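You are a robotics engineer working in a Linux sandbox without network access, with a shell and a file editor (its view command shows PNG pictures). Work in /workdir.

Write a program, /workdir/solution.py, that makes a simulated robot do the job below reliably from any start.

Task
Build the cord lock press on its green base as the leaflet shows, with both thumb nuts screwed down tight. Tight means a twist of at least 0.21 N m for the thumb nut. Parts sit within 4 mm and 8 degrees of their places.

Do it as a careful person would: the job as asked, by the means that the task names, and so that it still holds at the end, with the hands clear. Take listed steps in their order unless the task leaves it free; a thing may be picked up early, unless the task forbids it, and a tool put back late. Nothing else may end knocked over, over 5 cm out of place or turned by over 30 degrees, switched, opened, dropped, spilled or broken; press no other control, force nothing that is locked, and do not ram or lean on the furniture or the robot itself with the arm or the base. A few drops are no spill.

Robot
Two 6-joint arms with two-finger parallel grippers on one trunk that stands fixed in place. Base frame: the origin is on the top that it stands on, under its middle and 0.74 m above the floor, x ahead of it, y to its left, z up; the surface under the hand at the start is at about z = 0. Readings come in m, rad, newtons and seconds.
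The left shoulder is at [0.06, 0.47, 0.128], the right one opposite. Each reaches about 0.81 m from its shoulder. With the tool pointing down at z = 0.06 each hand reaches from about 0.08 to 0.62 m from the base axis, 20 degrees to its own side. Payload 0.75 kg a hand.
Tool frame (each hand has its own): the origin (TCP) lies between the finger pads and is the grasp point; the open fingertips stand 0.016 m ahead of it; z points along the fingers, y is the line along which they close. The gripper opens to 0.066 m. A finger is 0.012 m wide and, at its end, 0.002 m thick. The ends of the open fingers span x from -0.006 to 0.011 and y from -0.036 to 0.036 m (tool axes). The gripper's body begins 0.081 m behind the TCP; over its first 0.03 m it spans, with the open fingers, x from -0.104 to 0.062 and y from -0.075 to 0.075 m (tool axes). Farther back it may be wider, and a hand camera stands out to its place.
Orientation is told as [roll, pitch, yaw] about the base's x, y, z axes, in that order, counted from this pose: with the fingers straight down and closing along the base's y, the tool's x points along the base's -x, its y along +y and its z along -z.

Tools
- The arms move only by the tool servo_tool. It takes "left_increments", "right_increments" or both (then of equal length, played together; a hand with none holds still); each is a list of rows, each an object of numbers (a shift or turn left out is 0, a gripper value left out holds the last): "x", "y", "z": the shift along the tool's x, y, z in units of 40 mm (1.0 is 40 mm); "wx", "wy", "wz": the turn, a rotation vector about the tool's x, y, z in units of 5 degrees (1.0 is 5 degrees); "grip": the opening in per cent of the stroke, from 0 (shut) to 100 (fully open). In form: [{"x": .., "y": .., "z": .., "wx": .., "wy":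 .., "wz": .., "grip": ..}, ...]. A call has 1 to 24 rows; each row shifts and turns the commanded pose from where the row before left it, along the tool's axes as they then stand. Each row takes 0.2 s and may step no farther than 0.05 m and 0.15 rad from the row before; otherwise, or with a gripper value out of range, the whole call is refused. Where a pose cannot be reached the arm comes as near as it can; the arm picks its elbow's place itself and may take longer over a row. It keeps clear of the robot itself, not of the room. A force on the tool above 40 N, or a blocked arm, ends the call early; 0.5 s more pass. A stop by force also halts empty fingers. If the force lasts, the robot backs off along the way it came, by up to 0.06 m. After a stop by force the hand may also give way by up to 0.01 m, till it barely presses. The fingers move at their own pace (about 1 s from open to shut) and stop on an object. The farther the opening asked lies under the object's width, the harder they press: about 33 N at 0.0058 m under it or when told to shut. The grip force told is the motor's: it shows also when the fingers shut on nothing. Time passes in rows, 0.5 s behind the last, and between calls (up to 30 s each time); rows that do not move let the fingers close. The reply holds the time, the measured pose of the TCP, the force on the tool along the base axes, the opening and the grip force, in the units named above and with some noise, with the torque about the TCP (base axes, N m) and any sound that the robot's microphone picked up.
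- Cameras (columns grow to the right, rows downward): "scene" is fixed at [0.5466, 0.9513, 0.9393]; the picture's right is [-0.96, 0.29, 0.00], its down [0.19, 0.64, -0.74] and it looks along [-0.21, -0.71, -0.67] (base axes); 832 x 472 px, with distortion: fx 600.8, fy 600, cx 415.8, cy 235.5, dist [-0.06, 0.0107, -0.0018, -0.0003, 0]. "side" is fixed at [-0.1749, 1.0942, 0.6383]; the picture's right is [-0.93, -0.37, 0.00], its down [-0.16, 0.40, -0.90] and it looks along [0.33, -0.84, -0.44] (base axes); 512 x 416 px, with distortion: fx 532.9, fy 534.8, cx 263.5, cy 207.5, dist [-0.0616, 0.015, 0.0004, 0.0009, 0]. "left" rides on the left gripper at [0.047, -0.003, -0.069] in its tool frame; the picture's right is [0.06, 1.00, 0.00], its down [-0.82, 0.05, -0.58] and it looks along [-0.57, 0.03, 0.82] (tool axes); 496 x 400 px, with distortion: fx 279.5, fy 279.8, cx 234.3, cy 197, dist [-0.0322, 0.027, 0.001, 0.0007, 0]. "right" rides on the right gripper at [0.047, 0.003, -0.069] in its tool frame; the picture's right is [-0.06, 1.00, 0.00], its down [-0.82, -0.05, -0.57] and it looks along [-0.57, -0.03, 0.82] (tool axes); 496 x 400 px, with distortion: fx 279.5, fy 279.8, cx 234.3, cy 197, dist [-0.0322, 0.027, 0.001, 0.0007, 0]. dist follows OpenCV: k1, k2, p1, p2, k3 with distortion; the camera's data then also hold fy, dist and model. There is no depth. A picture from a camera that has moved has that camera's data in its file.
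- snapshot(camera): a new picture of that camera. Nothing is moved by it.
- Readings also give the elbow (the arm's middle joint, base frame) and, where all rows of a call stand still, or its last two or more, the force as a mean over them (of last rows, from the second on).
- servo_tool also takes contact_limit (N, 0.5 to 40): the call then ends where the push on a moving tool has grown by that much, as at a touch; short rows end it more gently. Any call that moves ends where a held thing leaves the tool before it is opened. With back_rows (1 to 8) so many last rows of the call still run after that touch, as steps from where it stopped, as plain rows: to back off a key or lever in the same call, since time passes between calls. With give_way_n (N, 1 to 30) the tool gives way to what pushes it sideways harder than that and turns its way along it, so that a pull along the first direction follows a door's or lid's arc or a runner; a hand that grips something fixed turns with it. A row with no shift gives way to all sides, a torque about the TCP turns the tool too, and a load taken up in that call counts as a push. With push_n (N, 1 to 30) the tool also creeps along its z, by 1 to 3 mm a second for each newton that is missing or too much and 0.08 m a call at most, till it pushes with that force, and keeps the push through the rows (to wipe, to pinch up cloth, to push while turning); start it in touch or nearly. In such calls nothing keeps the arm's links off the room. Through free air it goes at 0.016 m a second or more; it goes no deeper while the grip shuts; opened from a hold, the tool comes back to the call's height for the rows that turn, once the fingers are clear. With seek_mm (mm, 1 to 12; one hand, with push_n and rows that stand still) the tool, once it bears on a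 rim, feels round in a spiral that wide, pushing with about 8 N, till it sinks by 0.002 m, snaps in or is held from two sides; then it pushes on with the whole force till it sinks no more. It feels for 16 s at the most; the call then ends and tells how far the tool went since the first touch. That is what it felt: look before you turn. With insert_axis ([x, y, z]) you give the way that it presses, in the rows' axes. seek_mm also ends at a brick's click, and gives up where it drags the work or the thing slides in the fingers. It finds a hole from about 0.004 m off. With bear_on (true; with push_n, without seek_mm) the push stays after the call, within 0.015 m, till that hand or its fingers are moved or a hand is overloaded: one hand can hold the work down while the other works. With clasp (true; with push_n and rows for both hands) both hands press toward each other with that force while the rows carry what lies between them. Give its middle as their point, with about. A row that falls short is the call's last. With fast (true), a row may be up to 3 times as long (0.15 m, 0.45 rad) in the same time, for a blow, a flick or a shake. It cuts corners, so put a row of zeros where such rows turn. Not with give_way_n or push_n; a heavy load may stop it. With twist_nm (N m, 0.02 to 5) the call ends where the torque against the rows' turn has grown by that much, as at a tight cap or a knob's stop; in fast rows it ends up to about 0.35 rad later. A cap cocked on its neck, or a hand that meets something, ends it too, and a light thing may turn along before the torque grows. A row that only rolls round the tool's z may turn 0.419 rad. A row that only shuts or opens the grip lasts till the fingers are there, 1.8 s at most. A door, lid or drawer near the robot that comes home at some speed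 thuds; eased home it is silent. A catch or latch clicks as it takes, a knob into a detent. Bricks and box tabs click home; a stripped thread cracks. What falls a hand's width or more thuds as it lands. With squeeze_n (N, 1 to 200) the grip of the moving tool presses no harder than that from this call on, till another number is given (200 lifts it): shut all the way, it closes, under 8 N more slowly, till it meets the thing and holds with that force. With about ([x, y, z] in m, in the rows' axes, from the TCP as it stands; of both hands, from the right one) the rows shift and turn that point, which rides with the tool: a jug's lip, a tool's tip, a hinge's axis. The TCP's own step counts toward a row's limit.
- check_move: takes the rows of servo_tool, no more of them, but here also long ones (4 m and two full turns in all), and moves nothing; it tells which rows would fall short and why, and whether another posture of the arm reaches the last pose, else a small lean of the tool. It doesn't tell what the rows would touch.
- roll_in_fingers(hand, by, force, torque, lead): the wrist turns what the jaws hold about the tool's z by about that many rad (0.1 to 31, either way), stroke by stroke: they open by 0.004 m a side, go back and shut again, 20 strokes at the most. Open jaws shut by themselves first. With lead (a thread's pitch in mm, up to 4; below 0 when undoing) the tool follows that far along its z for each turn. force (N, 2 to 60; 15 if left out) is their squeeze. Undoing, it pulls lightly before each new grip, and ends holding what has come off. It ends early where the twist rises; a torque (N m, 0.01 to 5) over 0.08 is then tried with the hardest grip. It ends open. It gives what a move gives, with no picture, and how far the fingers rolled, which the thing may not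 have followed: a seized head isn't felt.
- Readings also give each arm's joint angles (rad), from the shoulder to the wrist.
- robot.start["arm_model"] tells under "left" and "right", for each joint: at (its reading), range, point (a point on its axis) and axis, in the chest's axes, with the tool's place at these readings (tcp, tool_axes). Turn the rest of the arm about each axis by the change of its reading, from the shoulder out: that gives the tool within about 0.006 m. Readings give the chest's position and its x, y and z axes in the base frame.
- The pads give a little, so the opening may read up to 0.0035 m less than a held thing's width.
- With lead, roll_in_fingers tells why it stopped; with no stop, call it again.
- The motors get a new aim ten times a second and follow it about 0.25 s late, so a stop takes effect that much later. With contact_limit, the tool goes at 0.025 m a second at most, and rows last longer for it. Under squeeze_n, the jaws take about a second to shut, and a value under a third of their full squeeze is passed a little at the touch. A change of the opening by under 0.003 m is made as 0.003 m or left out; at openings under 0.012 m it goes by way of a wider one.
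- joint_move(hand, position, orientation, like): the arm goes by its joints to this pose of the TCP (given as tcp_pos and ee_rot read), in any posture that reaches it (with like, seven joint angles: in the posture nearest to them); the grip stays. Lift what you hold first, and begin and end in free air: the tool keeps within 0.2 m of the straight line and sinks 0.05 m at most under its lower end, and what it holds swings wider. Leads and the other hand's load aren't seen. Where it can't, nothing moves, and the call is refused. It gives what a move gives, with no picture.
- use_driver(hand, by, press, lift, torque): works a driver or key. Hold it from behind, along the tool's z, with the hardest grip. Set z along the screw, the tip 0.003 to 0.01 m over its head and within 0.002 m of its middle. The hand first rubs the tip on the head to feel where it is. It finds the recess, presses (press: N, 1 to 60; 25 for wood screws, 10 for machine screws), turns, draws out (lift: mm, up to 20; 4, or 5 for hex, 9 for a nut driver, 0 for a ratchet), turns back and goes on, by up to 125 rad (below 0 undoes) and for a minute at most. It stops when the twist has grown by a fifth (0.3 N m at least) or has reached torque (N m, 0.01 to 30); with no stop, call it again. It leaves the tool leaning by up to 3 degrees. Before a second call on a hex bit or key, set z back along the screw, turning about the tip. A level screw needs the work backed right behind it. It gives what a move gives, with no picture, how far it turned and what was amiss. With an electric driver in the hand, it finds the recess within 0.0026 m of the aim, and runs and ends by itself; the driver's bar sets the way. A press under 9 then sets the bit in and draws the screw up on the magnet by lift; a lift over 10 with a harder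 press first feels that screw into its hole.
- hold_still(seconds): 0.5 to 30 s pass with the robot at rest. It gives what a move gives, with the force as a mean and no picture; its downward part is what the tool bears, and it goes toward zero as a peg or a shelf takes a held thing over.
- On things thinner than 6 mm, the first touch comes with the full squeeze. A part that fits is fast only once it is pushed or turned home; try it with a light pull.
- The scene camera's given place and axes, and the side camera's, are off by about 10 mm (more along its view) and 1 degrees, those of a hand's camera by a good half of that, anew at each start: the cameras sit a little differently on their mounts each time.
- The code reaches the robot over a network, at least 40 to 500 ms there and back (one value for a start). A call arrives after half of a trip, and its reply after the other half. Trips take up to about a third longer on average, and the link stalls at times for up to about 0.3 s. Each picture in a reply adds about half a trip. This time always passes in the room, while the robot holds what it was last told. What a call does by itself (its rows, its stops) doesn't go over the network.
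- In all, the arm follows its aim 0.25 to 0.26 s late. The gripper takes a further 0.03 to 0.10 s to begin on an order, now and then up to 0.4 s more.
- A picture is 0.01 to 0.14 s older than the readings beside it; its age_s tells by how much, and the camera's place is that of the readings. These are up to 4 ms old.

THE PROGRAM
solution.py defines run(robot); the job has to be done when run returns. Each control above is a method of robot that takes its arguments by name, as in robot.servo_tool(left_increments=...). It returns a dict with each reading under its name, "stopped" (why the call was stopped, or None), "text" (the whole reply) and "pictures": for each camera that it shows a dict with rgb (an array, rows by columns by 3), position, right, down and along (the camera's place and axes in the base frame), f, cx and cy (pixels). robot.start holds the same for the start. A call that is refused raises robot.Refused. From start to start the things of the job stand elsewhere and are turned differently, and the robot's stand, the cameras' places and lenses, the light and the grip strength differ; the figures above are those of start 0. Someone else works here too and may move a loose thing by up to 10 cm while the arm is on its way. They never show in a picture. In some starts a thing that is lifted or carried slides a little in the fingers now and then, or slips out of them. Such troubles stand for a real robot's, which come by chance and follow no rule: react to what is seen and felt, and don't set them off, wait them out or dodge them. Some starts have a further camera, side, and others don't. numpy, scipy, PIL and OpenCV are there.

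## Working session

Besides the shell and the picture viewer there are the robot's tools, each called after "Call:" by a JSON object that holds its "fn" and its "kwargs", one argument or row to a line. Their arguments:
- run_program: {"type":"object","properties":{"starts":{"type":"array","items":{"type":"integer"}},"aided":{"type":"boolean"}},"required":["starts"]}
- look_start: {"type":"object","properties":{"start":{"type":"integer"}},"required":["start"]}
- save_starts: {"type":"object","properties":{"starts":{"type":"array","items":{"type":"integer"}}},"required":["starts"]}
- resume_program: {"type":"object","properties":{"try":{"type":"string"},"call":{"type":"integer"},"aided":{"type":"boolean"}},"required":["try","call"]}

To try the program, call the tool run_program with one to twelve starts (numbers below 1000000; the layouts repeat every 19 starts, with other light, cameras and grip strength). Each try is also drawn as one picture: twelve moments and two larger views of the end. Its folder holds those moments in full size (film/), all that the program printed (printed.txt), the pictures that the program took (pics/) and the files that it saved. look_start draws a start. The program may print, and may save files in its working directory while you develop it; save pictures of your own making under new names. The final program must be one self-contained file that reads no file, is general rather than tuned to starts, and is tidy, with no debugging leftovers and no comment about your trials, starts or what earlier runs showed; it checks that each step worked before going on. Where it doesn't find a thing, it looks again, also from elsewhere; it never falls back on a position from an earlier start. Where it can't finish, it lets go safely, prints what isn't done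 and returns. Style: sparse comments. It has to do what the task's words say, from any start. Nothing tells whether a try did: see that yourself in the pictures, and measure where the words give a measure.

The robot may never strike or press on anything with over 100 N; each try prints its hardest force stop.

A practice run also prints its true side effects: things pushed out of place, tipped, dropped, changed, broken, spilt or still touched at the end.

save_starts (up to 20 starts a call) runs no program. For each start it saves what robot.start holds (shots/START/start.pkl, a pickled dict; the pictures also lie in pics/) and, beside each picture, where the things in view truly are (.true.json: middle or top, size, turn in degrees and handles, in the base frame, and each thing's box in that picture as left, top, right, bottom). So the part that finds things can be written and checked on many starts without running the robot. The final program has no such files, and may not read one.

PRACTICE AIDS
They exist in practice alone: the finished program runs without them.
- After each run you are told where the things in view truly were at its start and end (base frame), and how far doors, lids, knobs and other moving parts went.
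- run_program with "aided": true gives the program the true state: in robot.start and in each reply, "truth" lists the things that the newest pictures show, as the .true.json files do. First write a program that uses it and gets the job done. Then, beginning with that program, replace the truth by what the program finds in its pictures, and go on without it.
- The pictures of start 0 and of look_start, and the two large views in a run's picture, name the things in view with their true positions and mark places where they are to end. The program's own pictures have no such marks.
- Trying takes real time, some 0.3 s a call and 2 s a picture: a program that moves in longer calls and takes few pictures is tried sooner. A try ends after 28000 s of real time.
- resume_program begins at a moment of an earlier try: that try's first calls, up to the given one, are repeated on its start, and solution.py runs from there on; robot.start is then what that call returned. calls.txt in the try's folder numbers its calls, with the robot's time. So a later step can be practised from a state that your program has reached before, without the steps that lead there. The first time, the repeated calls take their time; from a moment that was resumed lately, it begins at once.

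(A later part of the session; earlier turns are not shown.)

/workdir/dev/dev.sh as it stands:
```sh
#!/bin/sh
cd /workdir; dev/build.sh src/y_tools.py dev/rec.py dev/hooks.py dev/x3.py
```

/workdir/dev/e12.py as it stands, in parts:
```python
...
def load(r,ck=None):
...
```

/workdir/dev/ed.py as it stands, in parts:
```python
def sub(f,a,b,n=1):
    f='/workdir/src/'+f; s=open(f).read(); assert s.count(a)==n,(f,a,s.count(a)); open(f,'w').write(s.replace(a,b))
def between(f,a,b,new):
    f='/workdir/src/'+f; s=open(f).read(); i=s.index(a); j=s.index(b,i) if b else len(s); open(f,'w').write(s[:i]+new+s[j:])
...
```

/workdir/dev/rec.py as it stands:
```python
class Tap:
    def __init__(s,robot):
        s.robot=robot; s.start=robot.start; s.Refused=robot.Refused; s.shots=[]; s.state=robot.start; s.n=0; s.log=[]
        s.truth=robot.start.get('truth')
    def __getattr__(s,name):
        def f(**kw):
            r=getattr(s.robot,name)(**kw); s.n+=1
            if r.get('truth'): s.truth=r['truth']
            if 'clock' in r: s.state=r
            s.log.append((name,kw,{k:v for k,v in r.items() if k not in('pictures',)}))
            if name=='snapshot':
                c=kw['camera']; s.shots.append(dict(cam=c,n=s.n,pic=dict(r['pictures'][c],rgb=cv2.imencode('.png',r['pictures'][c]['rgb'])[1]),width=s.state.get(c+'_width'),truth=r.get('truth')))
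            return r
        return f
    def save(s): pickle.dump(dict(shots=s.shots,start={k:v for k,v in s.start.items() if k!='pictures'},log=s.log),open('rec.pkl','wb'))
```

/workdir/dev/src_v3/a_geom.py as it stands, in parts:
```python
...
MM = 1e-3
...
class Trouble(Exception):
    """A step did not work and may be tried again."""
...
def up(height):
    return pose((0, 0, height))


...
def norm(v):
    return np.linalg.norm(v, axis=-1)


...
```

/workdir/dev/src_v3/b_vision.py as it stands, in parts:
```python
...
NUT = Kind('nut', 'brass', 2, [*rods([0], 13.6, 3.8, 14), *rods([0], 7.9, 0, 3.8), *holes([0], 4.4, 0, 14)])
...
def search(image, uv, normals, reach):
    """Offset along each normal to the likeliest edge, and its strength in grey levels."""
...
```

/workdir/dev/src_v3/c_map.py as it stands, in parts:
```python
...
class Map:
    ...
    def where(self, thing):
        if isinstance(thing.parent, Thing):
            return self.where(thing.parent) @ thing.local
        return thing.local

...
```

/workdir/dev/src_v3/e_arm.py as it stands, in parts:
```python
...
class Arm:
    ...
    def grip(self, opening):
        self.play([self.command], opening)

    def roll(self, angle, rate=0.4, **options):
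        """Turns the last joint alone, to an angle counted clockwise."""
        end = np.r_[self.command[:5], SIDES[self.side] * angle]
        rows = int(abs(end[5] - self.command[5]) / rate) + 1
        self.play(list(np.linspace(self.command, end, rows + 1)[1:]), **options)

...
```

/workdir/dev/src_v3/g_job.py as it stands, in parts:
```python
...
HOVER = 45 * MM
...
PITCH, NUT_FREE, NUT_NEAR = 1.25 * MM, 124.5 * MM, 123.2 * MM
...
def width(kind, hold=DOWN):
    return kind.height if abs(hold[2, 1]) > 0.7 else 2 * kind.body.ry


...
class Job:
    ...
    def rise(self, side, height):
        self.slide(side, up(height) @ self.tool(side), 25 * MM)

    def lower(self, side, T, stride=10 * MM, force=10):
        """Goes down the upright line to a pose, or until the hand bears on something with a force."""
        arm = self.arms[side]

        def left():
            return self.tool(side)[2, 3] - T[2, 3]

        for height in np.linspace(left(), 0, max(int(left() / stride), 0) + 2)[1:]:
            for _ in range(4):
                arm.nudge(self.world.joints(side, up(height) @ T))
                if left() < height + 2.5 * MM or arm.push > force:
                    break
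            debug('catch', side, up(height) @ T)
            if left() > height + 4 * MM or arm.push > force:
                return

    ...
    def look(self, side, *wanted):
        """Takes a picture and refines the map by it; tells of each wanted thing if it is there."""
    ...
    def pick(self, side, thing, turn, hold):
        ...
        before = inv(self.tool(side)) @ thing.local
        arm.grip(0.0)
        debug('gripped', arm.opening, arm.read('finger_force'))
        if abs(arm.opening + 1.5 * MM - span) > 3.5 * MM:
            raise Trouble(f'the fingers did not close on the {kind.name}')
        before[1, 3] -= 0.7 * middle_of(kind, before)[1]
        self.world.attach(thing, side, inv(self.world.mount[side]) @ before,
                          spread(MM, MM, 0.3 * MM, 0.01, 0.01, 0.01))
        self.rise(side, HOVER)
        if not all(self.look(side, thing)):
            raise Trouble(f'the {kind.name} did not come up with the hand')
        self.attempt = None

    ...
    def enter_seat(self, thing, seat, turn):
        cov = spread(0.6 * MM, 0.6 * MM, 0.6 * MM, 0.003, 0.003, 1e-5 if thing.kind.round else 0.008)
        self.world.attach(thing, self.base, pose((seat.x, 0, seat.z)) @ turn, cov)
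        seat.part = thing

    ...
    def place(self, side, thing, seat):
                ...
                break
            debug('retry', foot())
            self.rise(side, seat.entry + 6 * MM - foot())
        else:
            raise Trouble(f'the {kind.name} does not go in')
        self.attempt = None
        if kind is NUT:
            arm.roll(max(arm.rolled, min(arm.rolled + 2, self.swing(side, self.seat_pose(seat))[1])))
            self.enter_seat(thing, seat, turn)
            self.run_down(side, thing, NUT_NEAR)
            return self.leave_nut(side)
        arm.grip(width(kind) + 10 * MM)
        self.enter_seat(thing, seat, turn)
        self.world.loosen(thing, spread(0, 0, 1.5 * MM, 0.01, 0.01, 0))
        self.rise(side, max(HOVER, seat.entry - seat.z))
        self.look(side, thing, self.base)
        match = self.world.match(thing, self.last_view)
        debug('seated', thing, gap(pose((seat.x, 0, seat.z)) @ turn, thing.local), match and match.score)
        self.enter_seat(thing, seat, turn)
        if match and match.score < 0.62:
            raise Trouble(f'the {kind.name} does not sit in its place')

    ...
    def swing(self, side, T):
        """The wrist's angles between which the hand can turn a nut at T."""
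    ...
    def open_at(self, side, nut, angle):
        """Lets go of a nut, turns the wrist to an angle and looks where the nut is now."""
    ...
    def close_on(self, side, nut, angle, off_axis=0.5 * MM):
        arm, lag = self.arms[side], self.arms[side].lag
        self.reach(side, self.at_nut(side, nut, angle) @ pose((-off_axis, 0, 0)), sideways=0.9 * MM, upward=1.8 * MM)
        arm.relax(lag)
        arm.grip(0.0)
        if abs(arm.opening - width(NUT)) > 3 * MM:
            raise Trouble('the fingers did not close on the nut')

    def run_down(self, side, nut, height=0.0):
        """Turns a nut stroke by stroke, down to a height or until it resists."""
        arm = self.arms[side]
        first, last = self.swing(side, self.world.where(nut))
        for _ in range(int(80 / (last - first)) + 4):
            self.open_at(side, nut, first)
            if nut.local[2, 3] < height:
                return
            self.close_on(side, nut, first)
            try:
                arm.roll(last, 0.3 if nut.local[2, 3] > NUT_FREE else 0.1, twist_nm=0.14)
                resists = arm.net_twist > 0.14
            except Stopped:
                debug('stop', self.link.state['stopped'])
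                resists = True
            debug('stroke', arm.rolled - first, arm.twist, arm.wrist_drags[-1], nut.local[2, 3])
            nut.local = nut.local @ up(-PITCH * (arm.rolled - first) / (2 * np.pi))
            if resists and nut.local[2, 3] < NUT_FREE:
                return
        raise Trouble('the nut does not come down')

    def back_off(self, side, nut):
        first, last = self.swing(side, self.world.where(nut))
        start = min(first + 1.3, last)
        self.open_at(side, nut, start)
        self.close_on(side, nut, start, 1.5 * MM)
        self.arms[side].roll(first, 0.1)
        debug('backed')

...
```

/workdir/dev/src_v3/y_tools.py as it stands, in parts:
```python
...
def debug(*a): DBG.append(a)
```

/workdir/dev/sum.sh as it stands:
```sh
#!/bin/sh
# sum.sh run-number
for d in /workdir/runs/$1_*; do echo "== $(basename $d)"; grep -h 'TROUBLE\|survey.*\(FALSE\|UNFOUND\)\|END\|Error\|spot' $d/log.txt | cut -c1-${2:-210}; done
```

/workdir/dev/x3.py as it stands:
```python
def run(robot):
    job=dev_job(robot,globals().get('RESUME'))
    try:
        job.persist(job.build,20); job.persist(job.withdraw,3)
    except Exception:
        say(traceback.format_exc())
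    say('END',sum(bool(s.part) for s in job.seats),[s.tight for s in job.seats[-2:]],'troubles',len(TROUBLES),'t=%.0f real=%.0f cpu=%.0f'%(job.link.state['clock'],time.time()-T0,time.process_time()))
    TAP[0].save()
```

View /tmp/m.jpg

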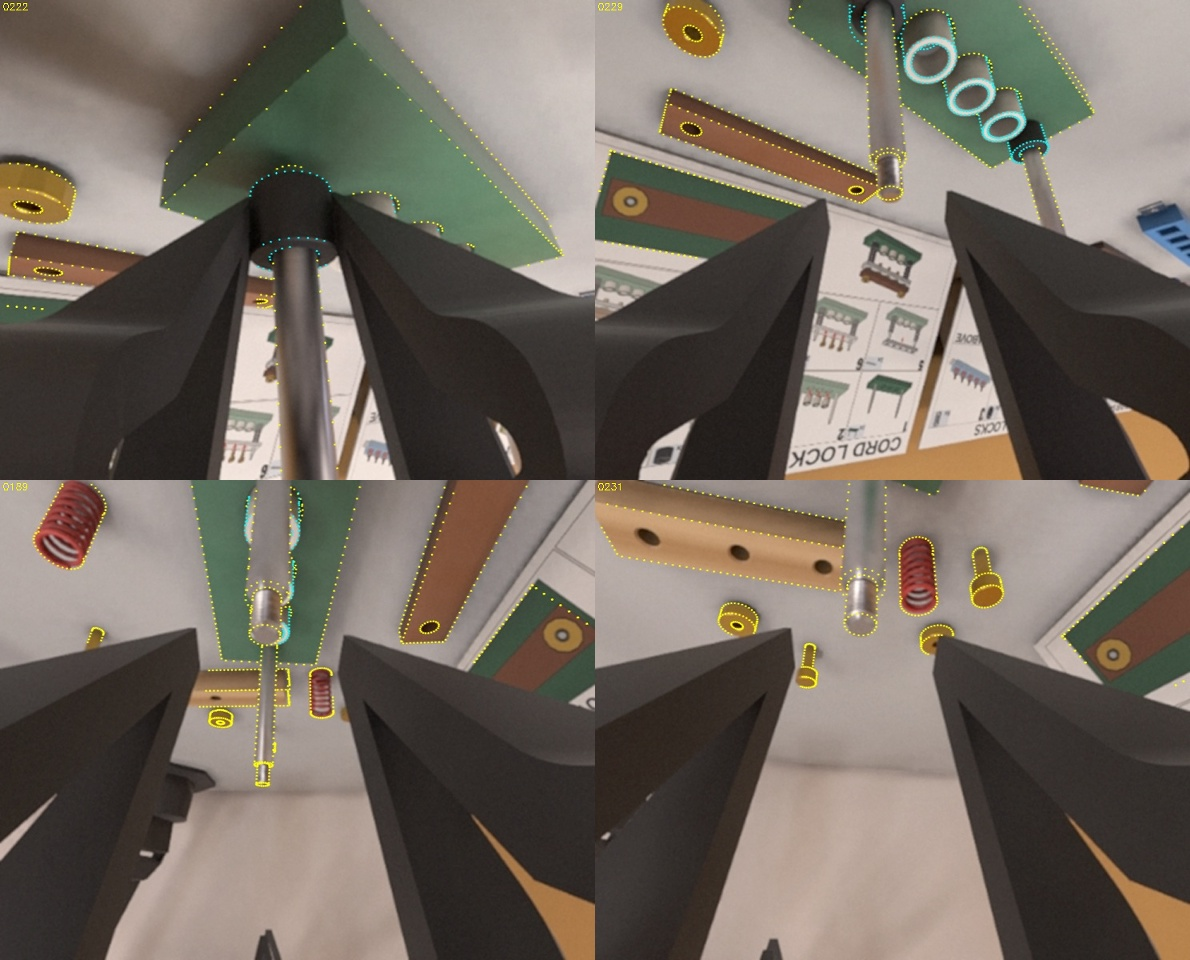

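```bash
cd /workdir; python - <<'E'
import pickle,glob,re,collections
c=collections.Counter()
for f in glob.glob('/workdir/runs/02[12]*/rec.pkl'):
    d=pickle.load(open(f,'rb'))
    for name,kw,r in d['log']:
        for l in str(r.get('text','')).splitlines():
            if re.search('sound|hear|crack|thud|click',l): c[(f.split('/')[3],l[:100])]+=1
print(c); print(r['text'])
E
cat dev/ed.py; cat src/c_map.py
```

```text
Counter({('021_start29', 'heard: thud'): 1})
clock: 1317.3
left_tcp_pos: [0.2836, 0.4358, 0.2768]
left_ee_rot: [0.042, -0.03, -0.039]
left_contact_force: [1.4, -1.1, 0.0]
left_ft_torque: [-0.02, -0.04, 0.01]
left_width: 0.0407
left_finger_force: 0.0
left_joint angles: [0.192, -0.44, 0.0, 1.84, -0.047, 1.721, 0.147]
left_elbow: [-0.013, 0.4839, 0.4251]
right_tcp_pos: [0.2882, -0.4318, 0.2759]
right_ee_rot: [-0.011, 0.009, -0.035]
right_contact_force: [4.2, 0.7, 3.9]
right_ft_torque: [0.01, -0.08, 0.1]
right_width: 0.0508
right_finger_force: 0.1
right_joint angles: [0.173, -0.401, 0.0, 1.81, -0.009, 1.744, 0.206]
right_elbow: [-0.0009, -0.4808, 0.4269]
right joints allow a turn about the tool's z of: [2.793, -3.142]
chest position: [0.0001, 0.0, 0.128]
chest axes: [[1.0, 0.0, 0.0], [0.0, 1.0, 0.0], [0.0, 0.0, 1.0]]
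def sub(f,a,b,n=1):
    f='/workdir/src/'+f; s=open(f).read(); assert s.count(a)==n,(f,a,s.count(a)); open(f,'w').write(s.replace(a,b))
def between(f,a,b,new):
    f='/workdir/src/'+f; s=open(f).read(); i=s.index(a); j=s.index(b,i) if b else len(s); open(f,'w').write(s[:i]+new+s[j:])
A,B,C,D,E_,F,G='a_geom.py b_vision.py c_map.py d_find.py e_arm.py f_room.py g_job.py'.split()
# ---------------------------------------------------------------- what is known of the room

def spread(*sigmas):
    return np.diag(np.square(sigmas))


def level_cov(kind, T, shift, rise=0.15 * MM):
    """Doubt about a thing that can only slide and turn on what it rests on, in its own frame."""
    turn = 0 if kind.round and rest_of(T) != LYING else shift / kind.size
    A = adjoint(inv(T) @ pose(middle_of(kind, T)))
    return A @ spread(shift, shift, rise, 1e-5, 1e-5, turn + 1e-5) @ A.T


@dataclass(eq=False)
class Thing:
    """local is the pose on the parent: the table (None), another thing or a hand's camera."""
    kind: Kind
    local: np.ndarray
    parent: object = None


class Map:
    """A Kalman filter over the arms' errors and the poses of the things."""
    SLACK = spread(*np.repeat([0.6 * MM, 0.0017], 3))

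    def __init__(self, mounts):
        self.cov = np.zeros((0, 0))
        self.things = []
        self.offsets = {side: np.zeros(6) for side in SIDES}
        self.mount = dict(mounts)
        self.slack = {side: np.zeros(6) for side in SIDES}
        self.last_joints = {side: np.zeros(6) for side in SIDES}
        self.offset_slot = {side: self.grow(self.offset_cov(side)) for side in SIDES}
        at_tips = adjoint(inv(self.mount['left']) @ up(10 * MM))
        mount_cov = at_tips @ spread(0.3 * MM, 0.3 * MM, 0.6 * MM, .01, .005, .004) @ at_tips.T
        self.mount_slot = {side: self.grow(mount_cov) for side in SIDES}
        self.slack_slot = {side: self.grow(self.SLACK) for side in SIDES}
        self.first_cov = self.cov.copy()

    @staticmethod
    def offset_cov(side):
        """Joint readings may be degrees off, yet leave the fingertips within millimetres."""
        J = jacobian(side, inverse(side, tool_pose((0.3, -0.15 * SIDES[side], 0.2), 0)))[:3]
        return np.linalg.inv(np.linalg.inv(spread(.03, .02, .02, .07, .03, .05)) + J.T @ J / 0.008 ** 2)

    def grow(self, cov):
        n = len(self.cov)
        self.cov = np.pad(self.cov, (0, 6))
        self.cov[n:, n:] = cov
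        return slice(n, n + 6)

    def slot(self, thing):
        start = len(self.cov) - 6 * (len(self.things) - self.things.index(thing))
        return slice(start, start + 6)

    def add(self, kind, T, cov):
        self.grow(cov)
        self.things.append(Thing(kind, T))
        return self.things[-1]

    def forget(self, thing):
        slot = self.slot(thing)
        self.cov = np.delete(np.delete(self.cov, slot, 0), slot, 1)
        self.things.remove(thing)

    def attach(self, thing, parent, local, cov):
        thing.parent, thing.local, slot = parent, local, self.slot(thing)
        self.cov[slot] = self.cov[:, slot] = 0
        self.cov[slot, slot] = cov

    def loosen(self, thing, cov):
        self.cov[self.slot(thing), self.slot(thing)] += cov

    def reopen(self):
        """Gives up the filter's certainty, so that a wrong fit can be undone."""
        blocks = [self.cov[self.slot(thing), self.slot(thing)]
                  + (thing.parent is None) * level_cov(thing.kind, thing.local, 5 * MM) for thing in self.things]
        self.cov = block_diag(self.first_cov / 4, *blocks)

    def tool(self, side, joints):
        """The true tool pose at these joint readings."""
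        return forward(side, joints + self.offsets[side]) @ step(self.slack[side])

    def joints(self, side, T):
        """The joint readings at which the tool is truly at T."""
        return inverse(side, T @ inv(step(self.slack[side]))) - self.offsets[side]

    def where(self, thing):
        if isinstance(thing.parent, Thing):
            return self.where(thing.parent) @ thing.local
        return thing.local

    def in_view(self, thing, view):
        return thing.local if thing.parent == view.side else inv(view.camera) @ self.where(thing)

    def aim(self, view):
        view.camera = self.tool(view.side, view.joints) @ self.mount[view.side]

    def fade(self, side, keep):
        slot = self.slack_slot[side]
        self.slack[side] = self.slack[side] * keep
        self.cov[slot] *= keep
        self.cov[:, slot] *= keep
        self.cov[slot, slot] += (1 - keep ** 2) * self.SLACK

    def enter(self, view):
        """Begins work on a picture: the arm's small unmodelled error fades as its posture changes."""
        self.fade(view.side, 0.85 * np.exp(-norm(view.joints - self.last_joints[view.side]) / 0.6))
        self.last_joints[view.side] = view.joints
        view.block_fingers(self.mount[view.side])
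        self.aim(view)

    def ready(self, views):
        """Sets up pictures from many postures for use side by side."""
        for side in SIDES:
            self.fade(side, 0.0)
        for view in views:
            view.block_fingers(self.mount[view.side])
            self.aim(view)

    def refine(self, views):
        """Measures all things in all views, the most telling first."""
        def merit(view):
            matches = [self.match(thing, view) for thing in self.things if not thing.kind.round]
            return sum(m.length * m.edge_score ** 2 * max(m.colour_score, 0) for m in matches if m)

        for view in sorted(views, key=merit, reverse=True):
            self.enter(view)
            for thing in sorted(self.things, key=lambda thing: -thing.kind.size):
                self.measure(thing, view)
        self.ready(views)

    def sensitivity(self, thing, view):
        """How the errors of the filter's state move a thing in a view."""
        side = view.side
        H = np.zeros((6, len(self.cov)))
        H[:, self.slot(thing)] = np.eye(6)
        if thing.parent == side:
            return H
        if thing.parent is not None:
            H[:, self.slot(thing.parent)] = adjoint(inv(thing.local))
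        by_camera = -adjoint(inv(self.in_view(thing, view)))
        by_tool = by_camera @ adjoint(inv(self.mount[side]))
        H[:, self.mount_slot[side]] = by_camera
        H[:, self.slack_slot[side]] = by_tool
        H[:, self.offset_slot[side]] = by_tool @ jacobian(side, view.joints + self.offsets[side])
        return H

    def blockers(self, thing, view):
        """The other things near the line of sight, with their poses in the view."""
        sight = unit(self.in_view(thing, view)[:3, 3])
        others = [(other.kind, self.in_view(other, view)) for other in self.things
                  if other is not thing and (other.parent not in SIDES or other.parent == view.side)]
        return [(kind, T) for kind, T in others
                if norm(np.cross(T[:3, 3], sight)) < kind.size + thing.kind.size]

    def match(self, thing, view):
        H, T = self.sensitivity(thing, view), self.in_view(thing, view)
        return Fit(view, thing.kind, T, H @ self.cov @ H.T, self.blockers(thing, view)).run()

    def measure(self, thing, view, alone=False):
        """Refines the map, or the thing alone; True if it is seen, False if missing, None if hidden."""
        match = self.match(thing, view)
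        if match is None:
            return None
        if match.edge_score < 0.45 or (match.colour_score < 0.3 and thing.parent not in SIDES):
            return False
        frozen = np.full(len(self.cov), float(alone))
        frozen[self.slot(thing)] = 0
        self.update(self.sensitivity(thing, view), match.change, match.information, frozen)
        if not alone:
            self.aim(view)
        return True

    def align(self, thing, views):
        """Searches widely for one arm's errors and a thing's pose, by all of that arm's views at once."""
        chosen = np.eye(len(self.cov))[np.r_[self.offset_slot[views[0].side], self.slot(thing)]]
        for trust in (0.0, 0.02, 1.0):
            self.ready(views)
            fits = [(Fit(view, thing.kind, self.in_view(thing, view), None), self.sensitivity(thing, view) @ chosen.T)
                    for view in views]
            terms = [(fit.scorer(), H, share) for fit, H in fits
                     if (share := min(fit.contour(fit.T)[2].sum() / 700, 1)) > 0.2]
            if not terms:
                return
            change = narrow(chosen @ self.cov @ chosen.T,
                            lambda changes: sum(share * score(changes @ H.T) for score, H, share in terms), 6)
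            sureness = np.linalg.inv(spread(*np.repeat([6 * MM, 0.04], 3)))
            self.update(chosen, change, trust * sum(share * H.T @ sureness @ H for _, H, share in terms))

    def update(self, H, change, information, frozen=np.zeros(1)):
        """Takes in a change of what H picks out of the state, and the information behind it."""
        PH, one = self.cov @ H.T, np.eye(len(H))
        prior = H @ PH
        change = (1 - frozen) * (PH @ np.linalg.solve(prior + 1e-14 * one, change))
        gain = PH @ np.linalg.solve(one + information @ prior, information) @ PH.T
        self.cov -= (1 - np.outer(frozen, frozen)) * (gain + gain.T) / 2
        for side in SIDES:
            self.offsets[side] = self.offsets[side] + change[self.offset_slot[side]]
            self.mount[side] = self.mount[side] @ step(change[self.mount_slot[side]])
            self.slack[side] = self.slack[side] + change[self.slack_slot[side]]
        for thing in self.things:
            thing.local = thing.local @ step(change[self.slot(thing)])
```

```bash
cd /workdir/dev; cat > _p.py <<'E'
from ed import *
sub(G,"""        self.rise(side, max(HOVER, seat.entry - seat.z))
        self.look(side, thing, self.base)
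        match = self.world.match(thing, self.last_view)
""","""        self.rise(side, HOVER)
        self.look(side, thing, self.base)
        match = self.world.match(thing, self.last_view)
""")
sub(G,"""        self.enter_seat(thing, seat, turn)
        if match and match.score < 0.62:
""","""        self.enter_seat(thing, seat, turn)
        if seat.entry - seat.z > HOVER:
            self.rise(side, seat.entry - seat.z - HOVER)
        if match and match.score < 0.62:
""")
sub(G,"""        arm = self.arms[side]
        arm.grip(width(NUT) + 14 * MM)
        backward""","""        arm = self.arms[side]
        if arm.opening < width(NUT) - 5 * MM:
            raise Trouble('the nut slipped out of the fingers')
        arm.grip(width(NUT) + 20 * MM)
        backward""")
between(G,"    def run_down(self","    def back_off(",'''    def stroke(self, side, angle, rate):
        """Turns a gripped nut until the wrist is at an angle; tells if it resisted on the way."""
        arm = self.arms[side]
        for end in np.linspace(arm.rolled, angle, int((angle - arm.rolled) / (12 * rate)) + 2)[1:]:
            try:
                arm.roll(end, rate, twist_nm=0.14)
            except Stopped:
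                debug('stop', self.link.state['stopped'])
                return True
            if arm.net_twist > 0.14:
                return True
        return False

    def run_down(self, side, nut, height=0.0):
        """Turns a nut stroke by stroke, down to a height or until it resists."""
        arm = self.arms[side]
        first, last = self.swing(side, self.world.where(nut))
        for _ in range(int(80 / (last - first)) + 4):
            self.open_at(side, nut, first)
            if nut.local[2, 3] < height:
                return
            self.close_on(side, nut, first)
            resists = self.stroke(side, last, 0.3 if nut.local[2, 3] > NUT_FREE else 0.1)
            debug('stroke', arm.rolled - first, arm.twist, arm.wrist_drags[-1], nut.local[2, 3])
            nut.local = nut.local @ up(-PITCH * (arm.rolled - first) / (2 * np.pi))
            if resists and nut.local[2, 3] < NUT_FREE:
                return
        raise Trouble('the nut does not come down')

''')
E
python _p.py; cd ..; python - <<'E'
import pickle,glob,numpy as np
np.set_printoptions(precision=1,suppress=True,linewidth=200)
# how far the TCP moves on closing and on strokes
for f in sorted(glob.glob('/workdir/runs/022*/rec.pkl')):
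    d=pickle.load(open(f,'rb')); out=[]; prev=None; st=None
    for n,(name,kw,r) in enumerate(d['log'],1):
        if name=='snapshot': continue
        s='left' if 'left_increments' in kw else 'right'; rows=kw[s+'_increments']; p=np.array(r[s+'_tcp_pos'])*1e3
        wz=sum(x['wz'] for x in rows)*5
        if prev is not None and 125<p[2]<160:
            if rows[0].get('grip')==0 and .024<r[s+'_width']<.028: out.append('c%.1f'%np.linalg.norm((p-prev)[:2])); st=p
            elif wz>100 and r[s+'_width']<.028 and st is not None: out.append('s%.1f/%.0fN'%(np.linalg.norm((p-st)[:2]),np.linalg.norm(r[s+'_contact_force'][:2])))
        prev=p
    print(f[-18:-8],*out)
E
```

```text
22_start34 c0.9 s0.4/6N c0.3 s0.2/4N c1.0 s1.6/3N c0.9 s3.4/4N c0.3 s1.6/4N c0.7 s1.0/2N s0.9/7N s149.3/4N c1.2 s1.7/2N c2.2 s1.6/6N c0.6 s1.0/2N c1.5 s1.9/3N c0.4 s0.9/1N c0.6 s1.4/0N s1.2/0N c0.4 s1.0/2N s0.8/4N c1.5 s0.1/5N s0.4/1N c0.5 s0.9/2N c0.2 c0.1 s0.9/2N s0.5/3N c0.5 s1.7/1N c1.5 c0.8 s0.4/1N c0.5 c0.7
22_start35 c0.2 s0.4/2N c0.6 s1.3/2N c2.6 s3.8/1N c1.5 s0.9/2N c0.1 s0.9/3N c1.0 s2.8/5N s2.3/7N c0.2 s0.1/4N c1.0 s2.1/1N c1.2 s2.3/3N c0.3 s1.3/3N c0.1 s2.5/1N c0.1 s2.3/2N s2.0/2N c0.6 s1.6/1N s1.3/4N c0.1 s2.0/4N s1.7/2N c0.8 s1.5/2N c1.8 c1.5 s0.5/2N s0.9/1N c0.5 s0.5/2N c0.5 c1.1 s0.7/3N c0.6 c1.2
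22_start36 c0.8 s1.9/2N c0.4 s0.4/1N c1.6 s3.9/1N c0.9 s0.4/3N c0.8 s0.7/0N c1.7 s2.0/3N s1.9/2N c2.1 s0.2/3N c2.3 s5.2/9N c1.1 s0.1/2N c0.4 s1.8/3N c2.5 s1.9/6N s2.2/1N c2.0 s2.5/1N s2.1/13N c1.0 s1.3/5N s1.3/8N c1.5 s3.1/2N s2.3/8N c1.9 s5.7/17N s10.3/2N c0.8 s0.5/1N c1.2 c1.6 s0.2/3N s0.5/4N c1.5 s1.1/1N c0.2 c1.1 s1.9/10N c0.8 c1.1
22_start37 c0.9 s2.3/1N c1.4 s0.2/2N c0.9 s1.0/1N c0.6 s0.1/1N c0.5 s2.3/5N s1.9/2N c1.0 s0.4/1N c0.4 s0.9/2N c0.5 s0.2/2N c1.0 s2.3/3N c1.3 s0.9/2N c1.9 s1.0/1N s0.5/4N c2.8 s4.3/3N s3.2/3N c0.8 s2.7/2N s1.6/3N c1.3 s0.3/4N s1.2/1N c0.1 c0.6 s3.4/5N s2.4/2N c0.9 s5.1/8N s4.0/5N c0.8 c0.5 c0.8 s0.4/4N c0.3 c0.5
22_start38 c1.6 s2.0/3N c0.3 s3.1/6N c1.1 s1.1/1N c0.4 s2.3/2N c0.4 s1.8/4N c0.7 s2.0/1N s1.7/4N c2.2 s1.0/3N c0.4 s2.1/2N c2.8 s0.2/6N c1.0 s1.6/2N c1.6 s3.5/5N s3.1/2N c2.4 s3.5/7N s2.8/1N c2.8 s1.8/5N s1.3/3N c0.8 s3.7/3N s5.6/2N c0.3 c0.6 s1.4/1N s1.3/1N c1.1 s0.8/3N s0.3/0N c1.0 c0.8 s0.3/3N c0.1 c1.5
22_start39 c1.8 s1.5/2N c1.0 s0.8/4N c1.9 s0.1/3N c0.5 s1.3/3N c0.4 s1.7/3N c2.7 s0.6/4N s0.6/1N c0.3 s0.6/1N c1.1 s1.7/6N c1.4 s0.5/2N c2.3 s3.6/4N c0.8 s0.9/8N c2.3 s2.2/6N s1.6/8N c1.1 s0.1/5N s0.2/4N c1.8 s0.2/10N s1.4/1N c0.4 c1.6 s1.7/7N s1.6/5N c0.4 s1.6/3N s2.1/2N c0.9 c0.8 s1.2/5N c2.2 c1.3
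```

```bash
cd /workdir; dev/dev.sh
```

```text
(no output)
```

Call:
{"fn": "run_program", "kwargs": {
  "starts": [40,41,42,43,44,45,46,47],
  "aided": true
}}

```text
start 40: the program ran to its end; ended at 1629 s after 1079 calls; force stops 0; side effects: none; picture: runs/023_start40/film.png
truly, at the start (base frame, m): press base middle [0.322, -0.037, 0.067], turned -106.0 degrees; press nest middle [0.418, 0.097, 0.013], turned -100.0 degrees; brass punch middle [0.295, -0.28, 0.019], turned 64.0 degrees; press nest middle [0.211, -0.16, 0.013], turned 42.0 degrees; brass punch middle [0.223, -0.054, 0.019], turned -127.0 degrees; press nest middle [0.147, 0.022, 0.013], turned -82.0 degrees; brass punch middle [0.435, -0.064, 0.019], turned 133.0 degrees; stop collar middle [0.502, 0.169, 0.01], turned 81.0 degrees; return spring middle [0.356, 0.115, 0.023], turned 163.0 degrees; stop collar middle [0.167, -0.027, 0.01], turned 8.0 degrees; return spring middle [0.249, 0.159, 0.023], turned -66.0 degrees; punch plate middle [0.135, -0.226, 0.006], turned 105.0 degrees; palm bar middle [0.5, -0.049, 0.007], turned -92.0 degrees; thumb nut middle [0.344, -0.375, 0.007], turned -33.0 degrees; thumb nut middle [0.441, -0.242, 0.007], turned -89.0 degrees; punch holder middle [0.31, -0.22, 0.012], turned 0.0 degrees
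truly, at the end (base frame, m): press base middle [0.319, -0.036, 0.067], turned -108.0 degrees; press nest middle [0.309, -0.07, 0.028], turned -28.0 degrees; brass punch middle [0.32, -0.036, 0.089], turned -147.0 degrees; press nest middle [0.33, -0.002, 0.028], turned 125.0 degrees; brass punch middle [0.31, -0.07, 0.089], turned 81.0 degrees; press nest middle [0.32, -0.036, 0.028], turned -175.0 degrees; brass punch middle [0.33, -0.002, 0.089], turned -32.0 degrees; stop collar middle [0.298, -0.105, 0.032], turned -14.0 degrees; return spring middle [0.297, -0.104, 0.064], turned -53.0 degrees; stop collar middle [0.341, 0.033, 0.032], turned -55.0 degrees; return spring middle [0.342, 0.034, 0.064], turned 5.0 degrees; punch plate middle [0.32, -0.036, 0.092], turned -108.0 degrees; palm bar middle [0.319, -0.037, 0.115], turned -107.0 degrees; thumb nut middle [0.297, -0.105, 0.128], turned 135.0 degrees; thumb nut middle [0.341, 0.032, 0.129], turned 34.0 degrees; large housing middle [0.26, 0.44, 0.018], turned -85.0 degrees
Setback: the base is not where it was.
Setback: the punch does not sit in its place.
Setback: no hand can bring a bar to its place.

start 41: the program ran to its end; ended at 1751 s after 1067 calls; force stops 0; side effects: none; picture: runs/023_start41/film.png
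truly, at the start (base frame, m): press base middle [0.334, -0.073, 0.067], turned -86.0 degrees; press nest middle [0.205, 0.131, 0.013], turned 6.0 degrees; brass punch middle [0.185, -0.275, 0.019], turned -168.0 degrees; press nest middle [0.192, -0.012, 0.013], turned 122.0 degrees; brass punch middle [0.156, -0.069, 0.019], turned 160.0 degrees; press nest middle [0.156, 0.134, 0.013], turned 14.0 degrees; brass punch middle [0.251, 0.075, 0.019], turned -144.0 degrees; stop collar middle [0.371, 0.088, 0.01], turned 114.0 degrees; return spring middle [0.456, 0.127, 0.023], turned 88.0 degrees; stop collar middle [0.227, -0.118, 0.01], turned -1.0 degrees; return spring middle [0.252, 0.02, 0.023], turned -38.0 degrees; punch plate middle [0.096, 0.026, 0.006], turned 94.0 degrees; palm bar middle [0.42, -0.053, 0.007], turned -88.0 degrees; thumb nut middle [0.419, -0.273, 0.007], turned -157.0 degrees; thumb nut middle [0.197, -0.164, 0.007], turned -110.0 degrees; punch holder middle [0.26, -0.22, 0.012], turned 0.0 degrees
truly, at the end (base frame, m): press base middle [0.332, -0.073, 0.067], turned -84.0 degrees; press nest middle [0.336, -0.108, 0.028], turned -107.0 degrees; press nest middle [0.332, -0.072, 0.028], turned 141.0 degrees; press nest middle [0.328, -0.037, 0.028], turned 49.0 degrees; brass punch middle [0.331, -0.072, 0.089], turned -50.0 degrees; stop collar middle [0.325, -0.001, 0.032], turned 120.0 degrees; return spring middle [0.324, 0.0, 0.064], turned 48.0 degrees; stop collar middle [0.338, -0.144, 0.032], turned 63.0 degrees; return spring middle [0.338, -0.144, 0.064], turned 28.0 degrees; punch plate middle [0.332, -0.073, 0.092], turned 95.0 degrees; palm bar middle [0.332, -0.072, 0.115], turned 95.0 degrees; thumb nut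 middle [0.325, -0.001, 0.129], turned -159.0 degrees; thumb nut middle [0.339, -0.144, 0.128], turned 40.0 degrees; large spring middle [0.38, 0.429, 0.021], turned -90.0 degrees; large housing middle [0.21, 0.44, 0.018], turned -85.0 degrees; large spring middle [0.38, 0.475, 0.021], turned -90.0 degrees
Setback: the nest is not where it was.
Setback: the right arm stopped in row 5 (right hand): the held thing left the tool; the commanded pose is now the measured one.

start 42: the program ran to its end; ended at 1230 s after 846 calls; force stops 0; side effects: none; picture: runs/023_start42/film.png
truly, at the start (base frame, m): press base middle [0.14, -0.04, 0.067], turned -93.0 degrees; press nest middle [0.383, -0.096, 0.013], turned 90.0 degrees; brass punch middle [0.222, -0.296, 0.019], turned -95.0 degrees; press nest middle [0.163, 0.224, 0.013], turned -156.0 degrees; brass punch middle [0.289, -0.102, 0.019], turned -29.0 degrees; press nest middle [0.389, -0.043, 0.013], turned 42.0 degrees; brass punch middle [0.459, -0.189, 0.019], turned -12.0 degrees; stop collar middle [0.259, 0.193, 0.01], turned 174.0 degrees; return spring middle [0.469, 0.204, 0.023], turned -154.0 degrees; stop collar middle [0.295, -0.023, 0.01], turned -167.0 degrees; return spring middle [0.429, -0.147, 0.023], turned -173.0 degrees; punch plate middle [0.329, 0.101, 0.006], turned -81.0 degrees; palm bar middle [0.483, 0.079, 0.007], turned -87.0 degrees; thumb nut middle [0.456, -0.082, 0.007], turned 115.0 degrees; thumb nut middle [0.341, -0.247, 0.007], turned 94.0 degrees; punch holder middle [0.31, -0.17, 0.012], turned 0.0 degrees
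truly, at the end (base frame, m): press base middle [0.141, -0.04, 0.067], turned -94.0 degrees; press nest middle [0.143, -0.004, 0.028], turned -109.0 degrees; brass punch middle [0.142, -0.04, 0.089], turned 155.0 degrees; press nest middle [0.141, -0.041, 0.028], turned 155.0 degrees; brass punch middle [0.144, -0.005, 0.089], turned 75.0 degrees; press nest middle [0.138, -0.076, 0.028], turned 25.0 degrees; brass punch middle [0.139, -0.076, 0.089], turned -102.0 degrees; stop collar middle [0.136, -0.112, 0.032], turned 109.0 degrees; return spring middle [0.145, 0.032, 0.064], turned -163.0 degrees; stop collar middle [0.146, 0.032, 0.032], turned -142.0 degrees; return spring middle [0.136, -0.114, 0.064], turned 154.0 degrees; punch plate middle [0.141, -0.041, 0.092], turned -94.0 degrees; palm bar middle [0.141, -0.041, 0.115], turned -94.0 degrees; thumb nut middle [0.136, -0.112, 0.128], turned 18.0 degrees; thumb nut middle [0.146, 0.031, 0.129], turned 81.0 degrees; large housing middle [0.245, 0.405, 0.018], turned -106.0 degrees

start 43: the program ran to its end; ended at 1562 s after 1038 calls; force stops 0; side effects: none; picture: runs/023_start43/film.png
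truly, at the start (base frame, m): press base middle [0.243, -0.006, 0.067], turned 176.0 degrees; press nest middle [0.11, 0.118, 0.013], turned 148.0 degrees; brass punch middle [0.399, -0.284, 0.019], turned -111.0 degrees; press nest middle [0.462, 0.203, 0.013], turned 146.0 degrees; brass punch middle [0.297, -0.09, 0.019], turned -167.0 degrees; press nest middle [0.321, 0.136, 0.013], turned -77.0 degrees; brass punch middle [0.427, 0.001, 0.019], turned 0.0 degrees; stop collar middle [0.38, 0.055, 0.01], turned -54.0 degrees; return spring middle [0.272, 0.095, 0.023], turned 122.0 degrees; stop collar middle [0.459, 0.11, 0.01], turned 47.0 degrees; return spring middle [0.327, 0.229, 0.023], turned 24.0 degrees; punch plate middle [0.174, -0.188, 0.006], turned 81.0 degrees; palm bar middle [0.498, -0.179, 0.007], turned -98.0 degrees; thumb nut middle [0.304, -0.25, 0.007], turned 9.0 degrees; thumb nut middle [0.222, -0.315, 0.007], turned -22.0 degrees; punch holder middle [0.31, -0.17, 0.012], turned 0.0 degrees
truly, at the end (base frame, m): press base middle [0.243, -0.008, 0.067], turned 174.0 degrees; press nest middle [0.243, -0.008, 0.028], turned -84.0 degrees; brass punch middle [0.279, -0.011, 0.089], turned -177.0 degrees; press nest middle [0.278, -0.011, 0.028], turned -41.0 degrees; brass punch middle [0.207, -0.004, 0.089], turned 68.0 degrees; press nest middle [0.207, -0.005, 0.028], turned -96.0 degrees; brass punch middle [0.243, -0.007, 0.089], turned 10.0 degrees; stop collar middle [0.315, -0.015, 0.032], turned 30.0 degrees; return spring middle [0.316, -0.016, 0.064], turned 105.0 degrees; stop collar middle [0.171, -0.001, 0.032], turned 116.0 degrees; return spring middle [0.17, 0.0, 0.064], turned -163.0 degrees; punch plate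 middle [0.243, -0.008, 0.092], turned -6.0 degrees; palm bar middle [0.243, -0.008, 0.115], turned 174.0 degrees; thumb nut middle [0.171, -0.001, 0.129], turned -122.0 degrees; thumb nut middle [0.314, -0.015, 0.128], turned -159.0 degrees; large housing middle [0.245, 0.405, 0.018], turned -106.0 degrees
Setback: the nest is not where it was.
Setback: the right arm stopped in row 5 (right hand): the held thing left the tool; the commanded pose is now the measured one.

start 44: the program ran to its end; ended at 1701 s after 1106 calls; force stops 0; side effects: none; picture: runs/023_start44/film.png
truly, at the start (base frame, m): press base middle [0.346, -0.038, 0.067], turned -86.0 degrees; press nest middle [0.139, 0.192, 0.013], turned 53.0 degrees; brass punch middle [0.227, -0.128, 0.019], turned -12.0 degrees; press nest middle [0.22, 0.089, 0.013], turned -164.0 degrees; brass punch middle [0.594, -0.249, 0.019], turned 68.0 degrees; press nest middle [0.353, 0.183, 0.013], turned 84.0 degrees; brass punch middle [0.288, -0.239, 0.019], turned -25.0 degrees; stop collar middle [0.437, 0.174, 0.01], turned -47.0 degrees; return spring middle [0.435, 0.014, 0.023], turned -22.0 degrees; stop collar middle [0.373, 0.1, 0.01], turned 145.0 degrees; return spring middle [0.272, 0.266, 0.023], turned 170.0 degrees; punch plate middle [0.189, -0.006, 0.006], turned 15.0 degrees; palm bar middle [0.445, -0.135, 0.007], turned -100.0 degrees; thumb nut middle [0.2, -0.192, 0.007], turned -23.0 degrees; thumb nut middle [0.34, -0.348, 0.007], turned -19.0 degrees; punch holder middle [0.31, -0.17, 0.012], turned 0.0 degrees
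truly, at the end (base frame, m): press base middle [0.346, -0.038, 0.067], turned -86.0 degrees; press nest middle [0.349, -0.075, 0.028], turned 166.0 degrees; brass punch middle [0.345, -0.003, 0.089], turned -39.0 degrees; press nest middle [0.346, -0.039, 0.028], turned 106.0 degrees; press nest middle [0.344, -0.003, 0.028], turned 132.0 degrees; brass punch middle [0.349, -0.075, 0.089], turned -113.0 degrees; stop collar middle [0.352, -0.111, 0.032], turned -40.0 degrees; return spring middle [0.352, -0.111, 0.064], turned -140.0 degrees; stop collar middle [0.342, 0.033, 0.032], turned 156.0 degrees; return spring middle [0.342, 0.032, 0.064], turned 168.0 degrees; punch plate middle [0.347, -0.039, 0.092], turned 93.0 degrees; palm bar middle [0.346, -0.038, 0.115], turned -87.0 degrees; thumb nut middle [0.342, 0.033, 0.129], turned -40.0 degrees; thumb nut middle [0.351, -0.11, 0.128], turned -178.0 degrees; large housing middle [0.245, 0.405, 0.018], turned -106.0 degrees; large housing middle [0.26, 0.49, 0.018], turned -85.0 degrees
Setback: the base is not where it was.
Setback: the right arm stopped in row 14 (right hand): the held thing left the tool; the commanded pose is now the measured one.
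Setback: the nut is not where it was.

start 45: the program ran to its end; ended at 1240 s after 847 calls; force stops 0; side effects: none; picture: runs/023_start45/film.png
truly, at the start (base frame, m): press base middle [0.345, -0.079, 0.067], turned -101.0 degrees; press nest middle [0.39, 0.063, 0.013], turned 29.0 degrees; brass punch middle [0.167, -0.153, 0.019], turned 82.0 degrees; press nest middle [0.492, 0.022, 0.013], turned 170.0 degrees; brass punch middle [0.392, -0.43, 0.019], turned 74.0 degrees; press nest middle [0.212, -0.086, 0.013], turned -28.0 degrees; brass punch middle [0.399, -0.219, 0.019], turned 68.0 degrees; stop collar middle [0.073, -0.04, 0.01], turned -131.0 degrees; return spring middle [0.443, 0.062, 0.023], turned -124.0 degrees; stop collar middle [0.475, 0.12, 0.01], turned 121.0 degrees; return spring middle [0.507, -0.214, 0.023], turned -112.0 degrees; punch plate middle [0.246, 0.042, 0.006], turned 89.0 degrees; palm bar middle [0.447, -0.1, 0.007], turned -93.0 degrees; thumb nut middle [0.445, -0.306, 0.007], turned -60.0 degrees; thumb nut middle [0.261, -0.384, 0.007], turned -34.0 degrees; punch holder middle [0.31, -0.27, 0.012], turned 0.0 degrees
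truly, at the end (base frame, m): press base middle [0.339, -0.077, 0.067], turned -96.0 degrees; press nest middle [0.335, -0.113, 0.028], turned -22.0 degrees; brass punch middle [0.339, -0.078, 0.089], turned 15.0 degrees; press nest middle [0.343, -0.041, 0.028], turned -151.0 degrees; brass punch middle [0.343, -0.042, 0.089], turned -175.0 degrees; press nest middle [0.339, -0.077, 0.028], turned -123.0 degrees; brass punch middle [0.335, -0.113, 0.089], turned -122.0 degrees; stop collar middle [0.331, -0.149, 0.032], turned 162.0 degrees; return spring middle [0.347, -0.007, 0.064], turned -121.0 degrees; stop collar middle [0.347, -0.006, 0.032], turned 84.0 degrees; return spring middle [0.331, -0.149, 0.064], turned 151.0 degrees; punch plate middle [0.339, -0.078, 0.092], turned 84.0 degrees; palm bar middle [0.339, -0.078, 0.115], turned 83.0 degrees; thumb nut middle [0.331, -0.149, 0.129], turned 176.0 degrees; thumb nut middle [0.347, -0.006, 0.129], turned -71.0 degrees; large housing middle [0.26, 0.39, 0.018], turned -85.0 degrees

start 46: the program ran to its end; ended at 1932 s after 1054 calls; force stops 0; side effects: none; picture: runs/023_start46/film.png
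truly, at the start (base frame, m): press base middle [0.332, -0.018, 0.067], turned -88.0 degrees; press nest middle [0.254, 0.103, 0.013], turned -112.0 degrees; brass punch middle [0.155, 0.005, 0.019], turned 31.0 degrees; press nest middle [0.423, 0.157, 0.013], turned -52.0 degrees; brass punch middle [0.094, -0.149, 0.019], turned 96.0 degrees; press nest middle [0.175, 0.173, 0.013], turned -119.0 degrees; brass punch middle [0.378, -0.233, 0.019], turned -75.0 degrees; stop collar middle [0.381, 0.224, 0.01], turned -142.0 degrees; return spring middle [0.451, 0.252, 0.023], turned -104.0 degrees; stop collar middle [0.267, 0.196, 0.01], turned -6.0 degrees; return spring middle [0.433, 0.31, 0.023], turned 92.0 degrees; punch plate middle [0.23, -0.022, 0.006], turned -88.0 degrees; palm bar middle [0.459, -0.075, 0.007], turned 80.0 degrees; thumb nut middle [0.262, -0.264, 0.007], turned 137.0 degrees; thumb nut middle [0.42, -0.351, 0.007], turned 115.0 degrees; punch holder middle [0.31, -0.17, 0.012], turned 0.0 degrees
truly, at the end (base frame, m): press base middle [0.332, -0.018, 0.067], turned -88.0 degrees; press nest middle [0.331, 0.018, 0.028], turned -79.0 degrees; brass punch middle [0.332, -0.017, 0.089], turned 119.0 degrees; press nest middle [0.334, -0.053, 0.028], turned 55.0 degrees; brass punch middle [0.333, -0.053, 0.089], turned -161.0 degrees; press nest middle [0.332, -0.018, 0.028], turned 117.0 degrees; brass punch middle [0.331, 0.019, 0.089], turned 87.0 degrees; stop collar middle [0.329, 0.054, 0.032], turned 130.0 degrees; return spring middle [0.33, 0.054, 0.064], turned -110.0 degrees; stop collar middle [0.335, -0.09, 0.032], turned 72.0 degrees; return spring middle [0.334, -0.091, 0.064], turned 48.0 degrees; punch plate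 middle [0.332, -0.017, 0.092], turned 92.0 degrees; palm bar middle [0.332, -0.018, 0.115], turned -88.0 degrees; thumb nut middle [0.335, -0.09, 0.129], turned 109.0 degrees; thumb nut middle [0.329, 0.054, 0.129], turned 154.0 degrees; large housing middle [0.245, 0.405, 0.018], turned -106.0 degrees
Setback: the collar does not sit in its place.
Setback: the right arm stopped in row 5 (right hand): the held thing left the tool; the commanded pose is now the measured one.
Setback: the right arm stopped in row 5 (right hand): the held thing left the tool; the commanded pose is now the measured one.

start 47: the program ran to its end; ended at 1707 s after 977 calls; force stops 0; side effects: none; picture: runs/023_start47/film.png
truly, at the start (base frame, m): press base middle [0.31, -0.026, 0.067], turned 86.0 degrees; press nest middle [0.442, 0.165, 0.013], turned -94.0 degrees; brass punch middle [0.344, -0.395, 0.019], turned 168.0 degrees; press nest middle [0.416, 0.039, 0.013], turned 65.0 degrees; brass punch middle [0.174, -0.057, 0.019], turned 120.0 degrees; press nest middle [0.358, 0.203, 0.013], turned -61.0 degrees; brass punch middle [0.427, -0.233, 0.019], turned 131.0 degrees; stop collar middle [0.224, -0.08, 0.01], turned -49.0 degrees; return spring middle [0.213, 0.117, 0.023], turned 24.0 degrees; stop collar middle [0.23, -0.152, 0.01], turned -85.0 degrees; return spring middle [0.373, 0.141, 0.023], turned 5.0 degrees; punch plate middle [0.102, 0.018, 0.006], turned 78.0 degrees; palm bar middle [0.441, -0.113, 0.007], turned -77.0 degrees; thumb nut middle [0.255, -0.331, 0.007], turned -173.0 degrees; thumb nut middle [0.147, -0.17, 0.007], turned 65.0 degrees; punch holder middle [0.26, -0.22, 0.012], turned 0.0 degrees
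truly, at the end (base frame, m): press base middle [0.311, -0.026, 0.067], turned 87.0 degrees; press nest middle [0.308, -0.061, 0.028], turned 142.0 degrees; brass punch middle [0.308, -0.062, 0.089], turned 29.0 degrees; press nest middle [0.313, 0.01, 0.028], turned 89.0 degrees; brass punch middle [0.313, 0.011, 0.089], turned -155.0 degrees; press nest middle [0.311, -0.026, 0.028], turned 84.0 degrees; brass punch middle [0.31, -0.025, 0.089], turned -158.0 degrees; stop collar middle [0.315, 0.046, 0.032], turned -113.0 degrees; return spring middle [0.314, 0.047, 0.064], turned 108.0 degrees; stop collar middle [0.306, -0.098, 0.032], turned 16.0 degrees; return spring middle [0.306, -0.099, 0.064], turned 19.0 degrees; punch plate middle [0.31, -0.026, 0.092], turned 87.0 degrees; palm bar middle [0.31, -0.026, 0.115], turned 87.0 degrees; thumb nut middle [0.315, 0.046, 0.128], turned 156.0 degrees; thumb nut middle [0.306, -0.098, 0.129], turned -84.0 degrees; large housing middle [0.21, 0.44, 0.018], turned -85.0 degrees
Setback: the nest is not where it was.
```

```bash
cd /workdir; dev/sum.sh 023 130; for s in 41 44; do grep "SEATED punch" -B1 runs/023_start$s/log.txt | cut -c1-140; done
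```

```text
== 023_start40
[98] TROUBLE the base is not where it was
[103] spot [0.41 0.1 ] 0
[487] TROUBLE the punch does not sit in its place
[597] TROUBLE no hand can bring a bar to its place
[655] spot [ 0.44 -0.07] 0
[813] spot [ 0.19 -0.07] 0
[1079] END 14 [np.True_, np.True_] troubles 3 t=1629 real=2841 cpu=231
== 023_start41
[44] TROUBLE the nest is not where it was
[583] spot [0.21 0.  ] 0
[726] TROUBLE the right arm stopped in row 5 (right hand): the held thing left the tool; the commanded pose is now the measured on
[1067] END 14 [np.True_, np.True_] troubles 2 t=1751 real=3170 cpu=302
== 023_start42
[846] END 14 [np.True_, np.True_] troubles 0 t=1230 real=2264 cpu=136
== 023_start43
[76] TROUBLE the nest is not where it was
[502] TROUBLE the right arm stopped in row 5 (right hand): the held thing left the tool; the commanded pose is now the measured on
[611] spot [0.44 0.05] 0
[1038] END 14 [np.True_, np.True_] troubles 2 t=1562 real=2762 cpu=289
== 023_start44
[120] TROUBLE the base is not where it was
[125] spot [0.27 0.13] 0
[402] TROUBLE the right arm stopped in row 14 (right hand): the held thing left the tool; the commanded pose is now the measured o
[459] spot [0.21 0.03] 0
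[742] TROUBLE the nut is not where it was
[811] spot [ 0.17 -0.07] 0
[1106] END 14 [np.True_, np.True_] troubles 3 t=1701 real=3114 cpu=268
== 023_start45
[847] END 14 [np.True_, np.True_] troubles 0 t=1240 real=2331 cpu=142
== 023_start46
[236] TROUBLE the collar does not sit in its place
[375] TROUBLE the right arm stopped in row 5 (right hand): the held thing left the tool; the commanded pose is now the measured on
[512] TROUBLE the right arm stopped in row 5 (right hand): the held thing left the tool; the commanded pose is now the measured on
[779] spot [ 0.19 -0.07] 0
[1054] END 14 [np.True_, np.True_] troubles 3 t=1932 real=3275 cpu=308
== 023_start47
[45] TROUBLE the nest is not where it was
[706] spot [ 0.19 -0.07] 0
[977] END 14 [np.True_, np.True_] troubles 1 t=1707 real=2966 cpu=224
[489] look punch=True [ 331.55 -112.47   70.04] T[0.336, -0.11, 0.089] 71.0 0 base=True [330.33 -76.09   0.28] -87.1 T[0.334, -0.073, 0.067]
[489] SEATED punch [-0.39  0.62 -0.24 -4.55 -3.91  0.  ] 0.83
--
[520] look punch=True [327.66 -40.18  70.98] T[0.332, -0.038, 0.089] 49.0 0 base=True [329.97 -75.92   0.26] -87.1 T[0.334, -0.073, 0.067] -
[520] SEATED punch [ 0.19 -0.49  0.71  4.58  0.19  0.  ] 0.9
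--
[559] look punch=True [329.24 -75.15  70.74] T[0.334, -0.073, 0.089] -52.0 0 base=True [329.73 -75.48   0.26] -86.9 T[0.334, -0.073, 0.067] 
[559] SEATED punch [-0.36 -0.47  0.47  4.01 -4.45 -0.  ] 1.0
[552] look punch=True [348.14 -74.26  70.45] T[0.348, -0.075, 0.089] -112.0 0 base=True [346.18 -37.82   0.28] -86.3 T[0.346, -0.038, 0.067]
[552] SEATED punch [-0.5   0.38  0.17 -2.39 -6.47  0.  ] 0.89
--
[582] look punch=True [343.33  -2.73  69.17] T[0.344, -0.003, 0.089] -39.0 0 base=True [346.33 -38.43   0.29] -86.2 T[0.346, -0.038, 0.067] 
[582] SEATED punch [ 0.18 -0.65 -1.12  5.89  1.72 -0.  ] 0.97
--
[618] look punch=True [346.37 -39.45  69.19] T[0.347, -0.039, 0.089] 149.0 0 base=True [346.71 -39.49   0.28] -86.1 T[0.346, -0.038, 0.067] 
[618] SEATED punch [ 0.22  0.27 -1.09 -0.11 16.62  0.  ] 0.95
```

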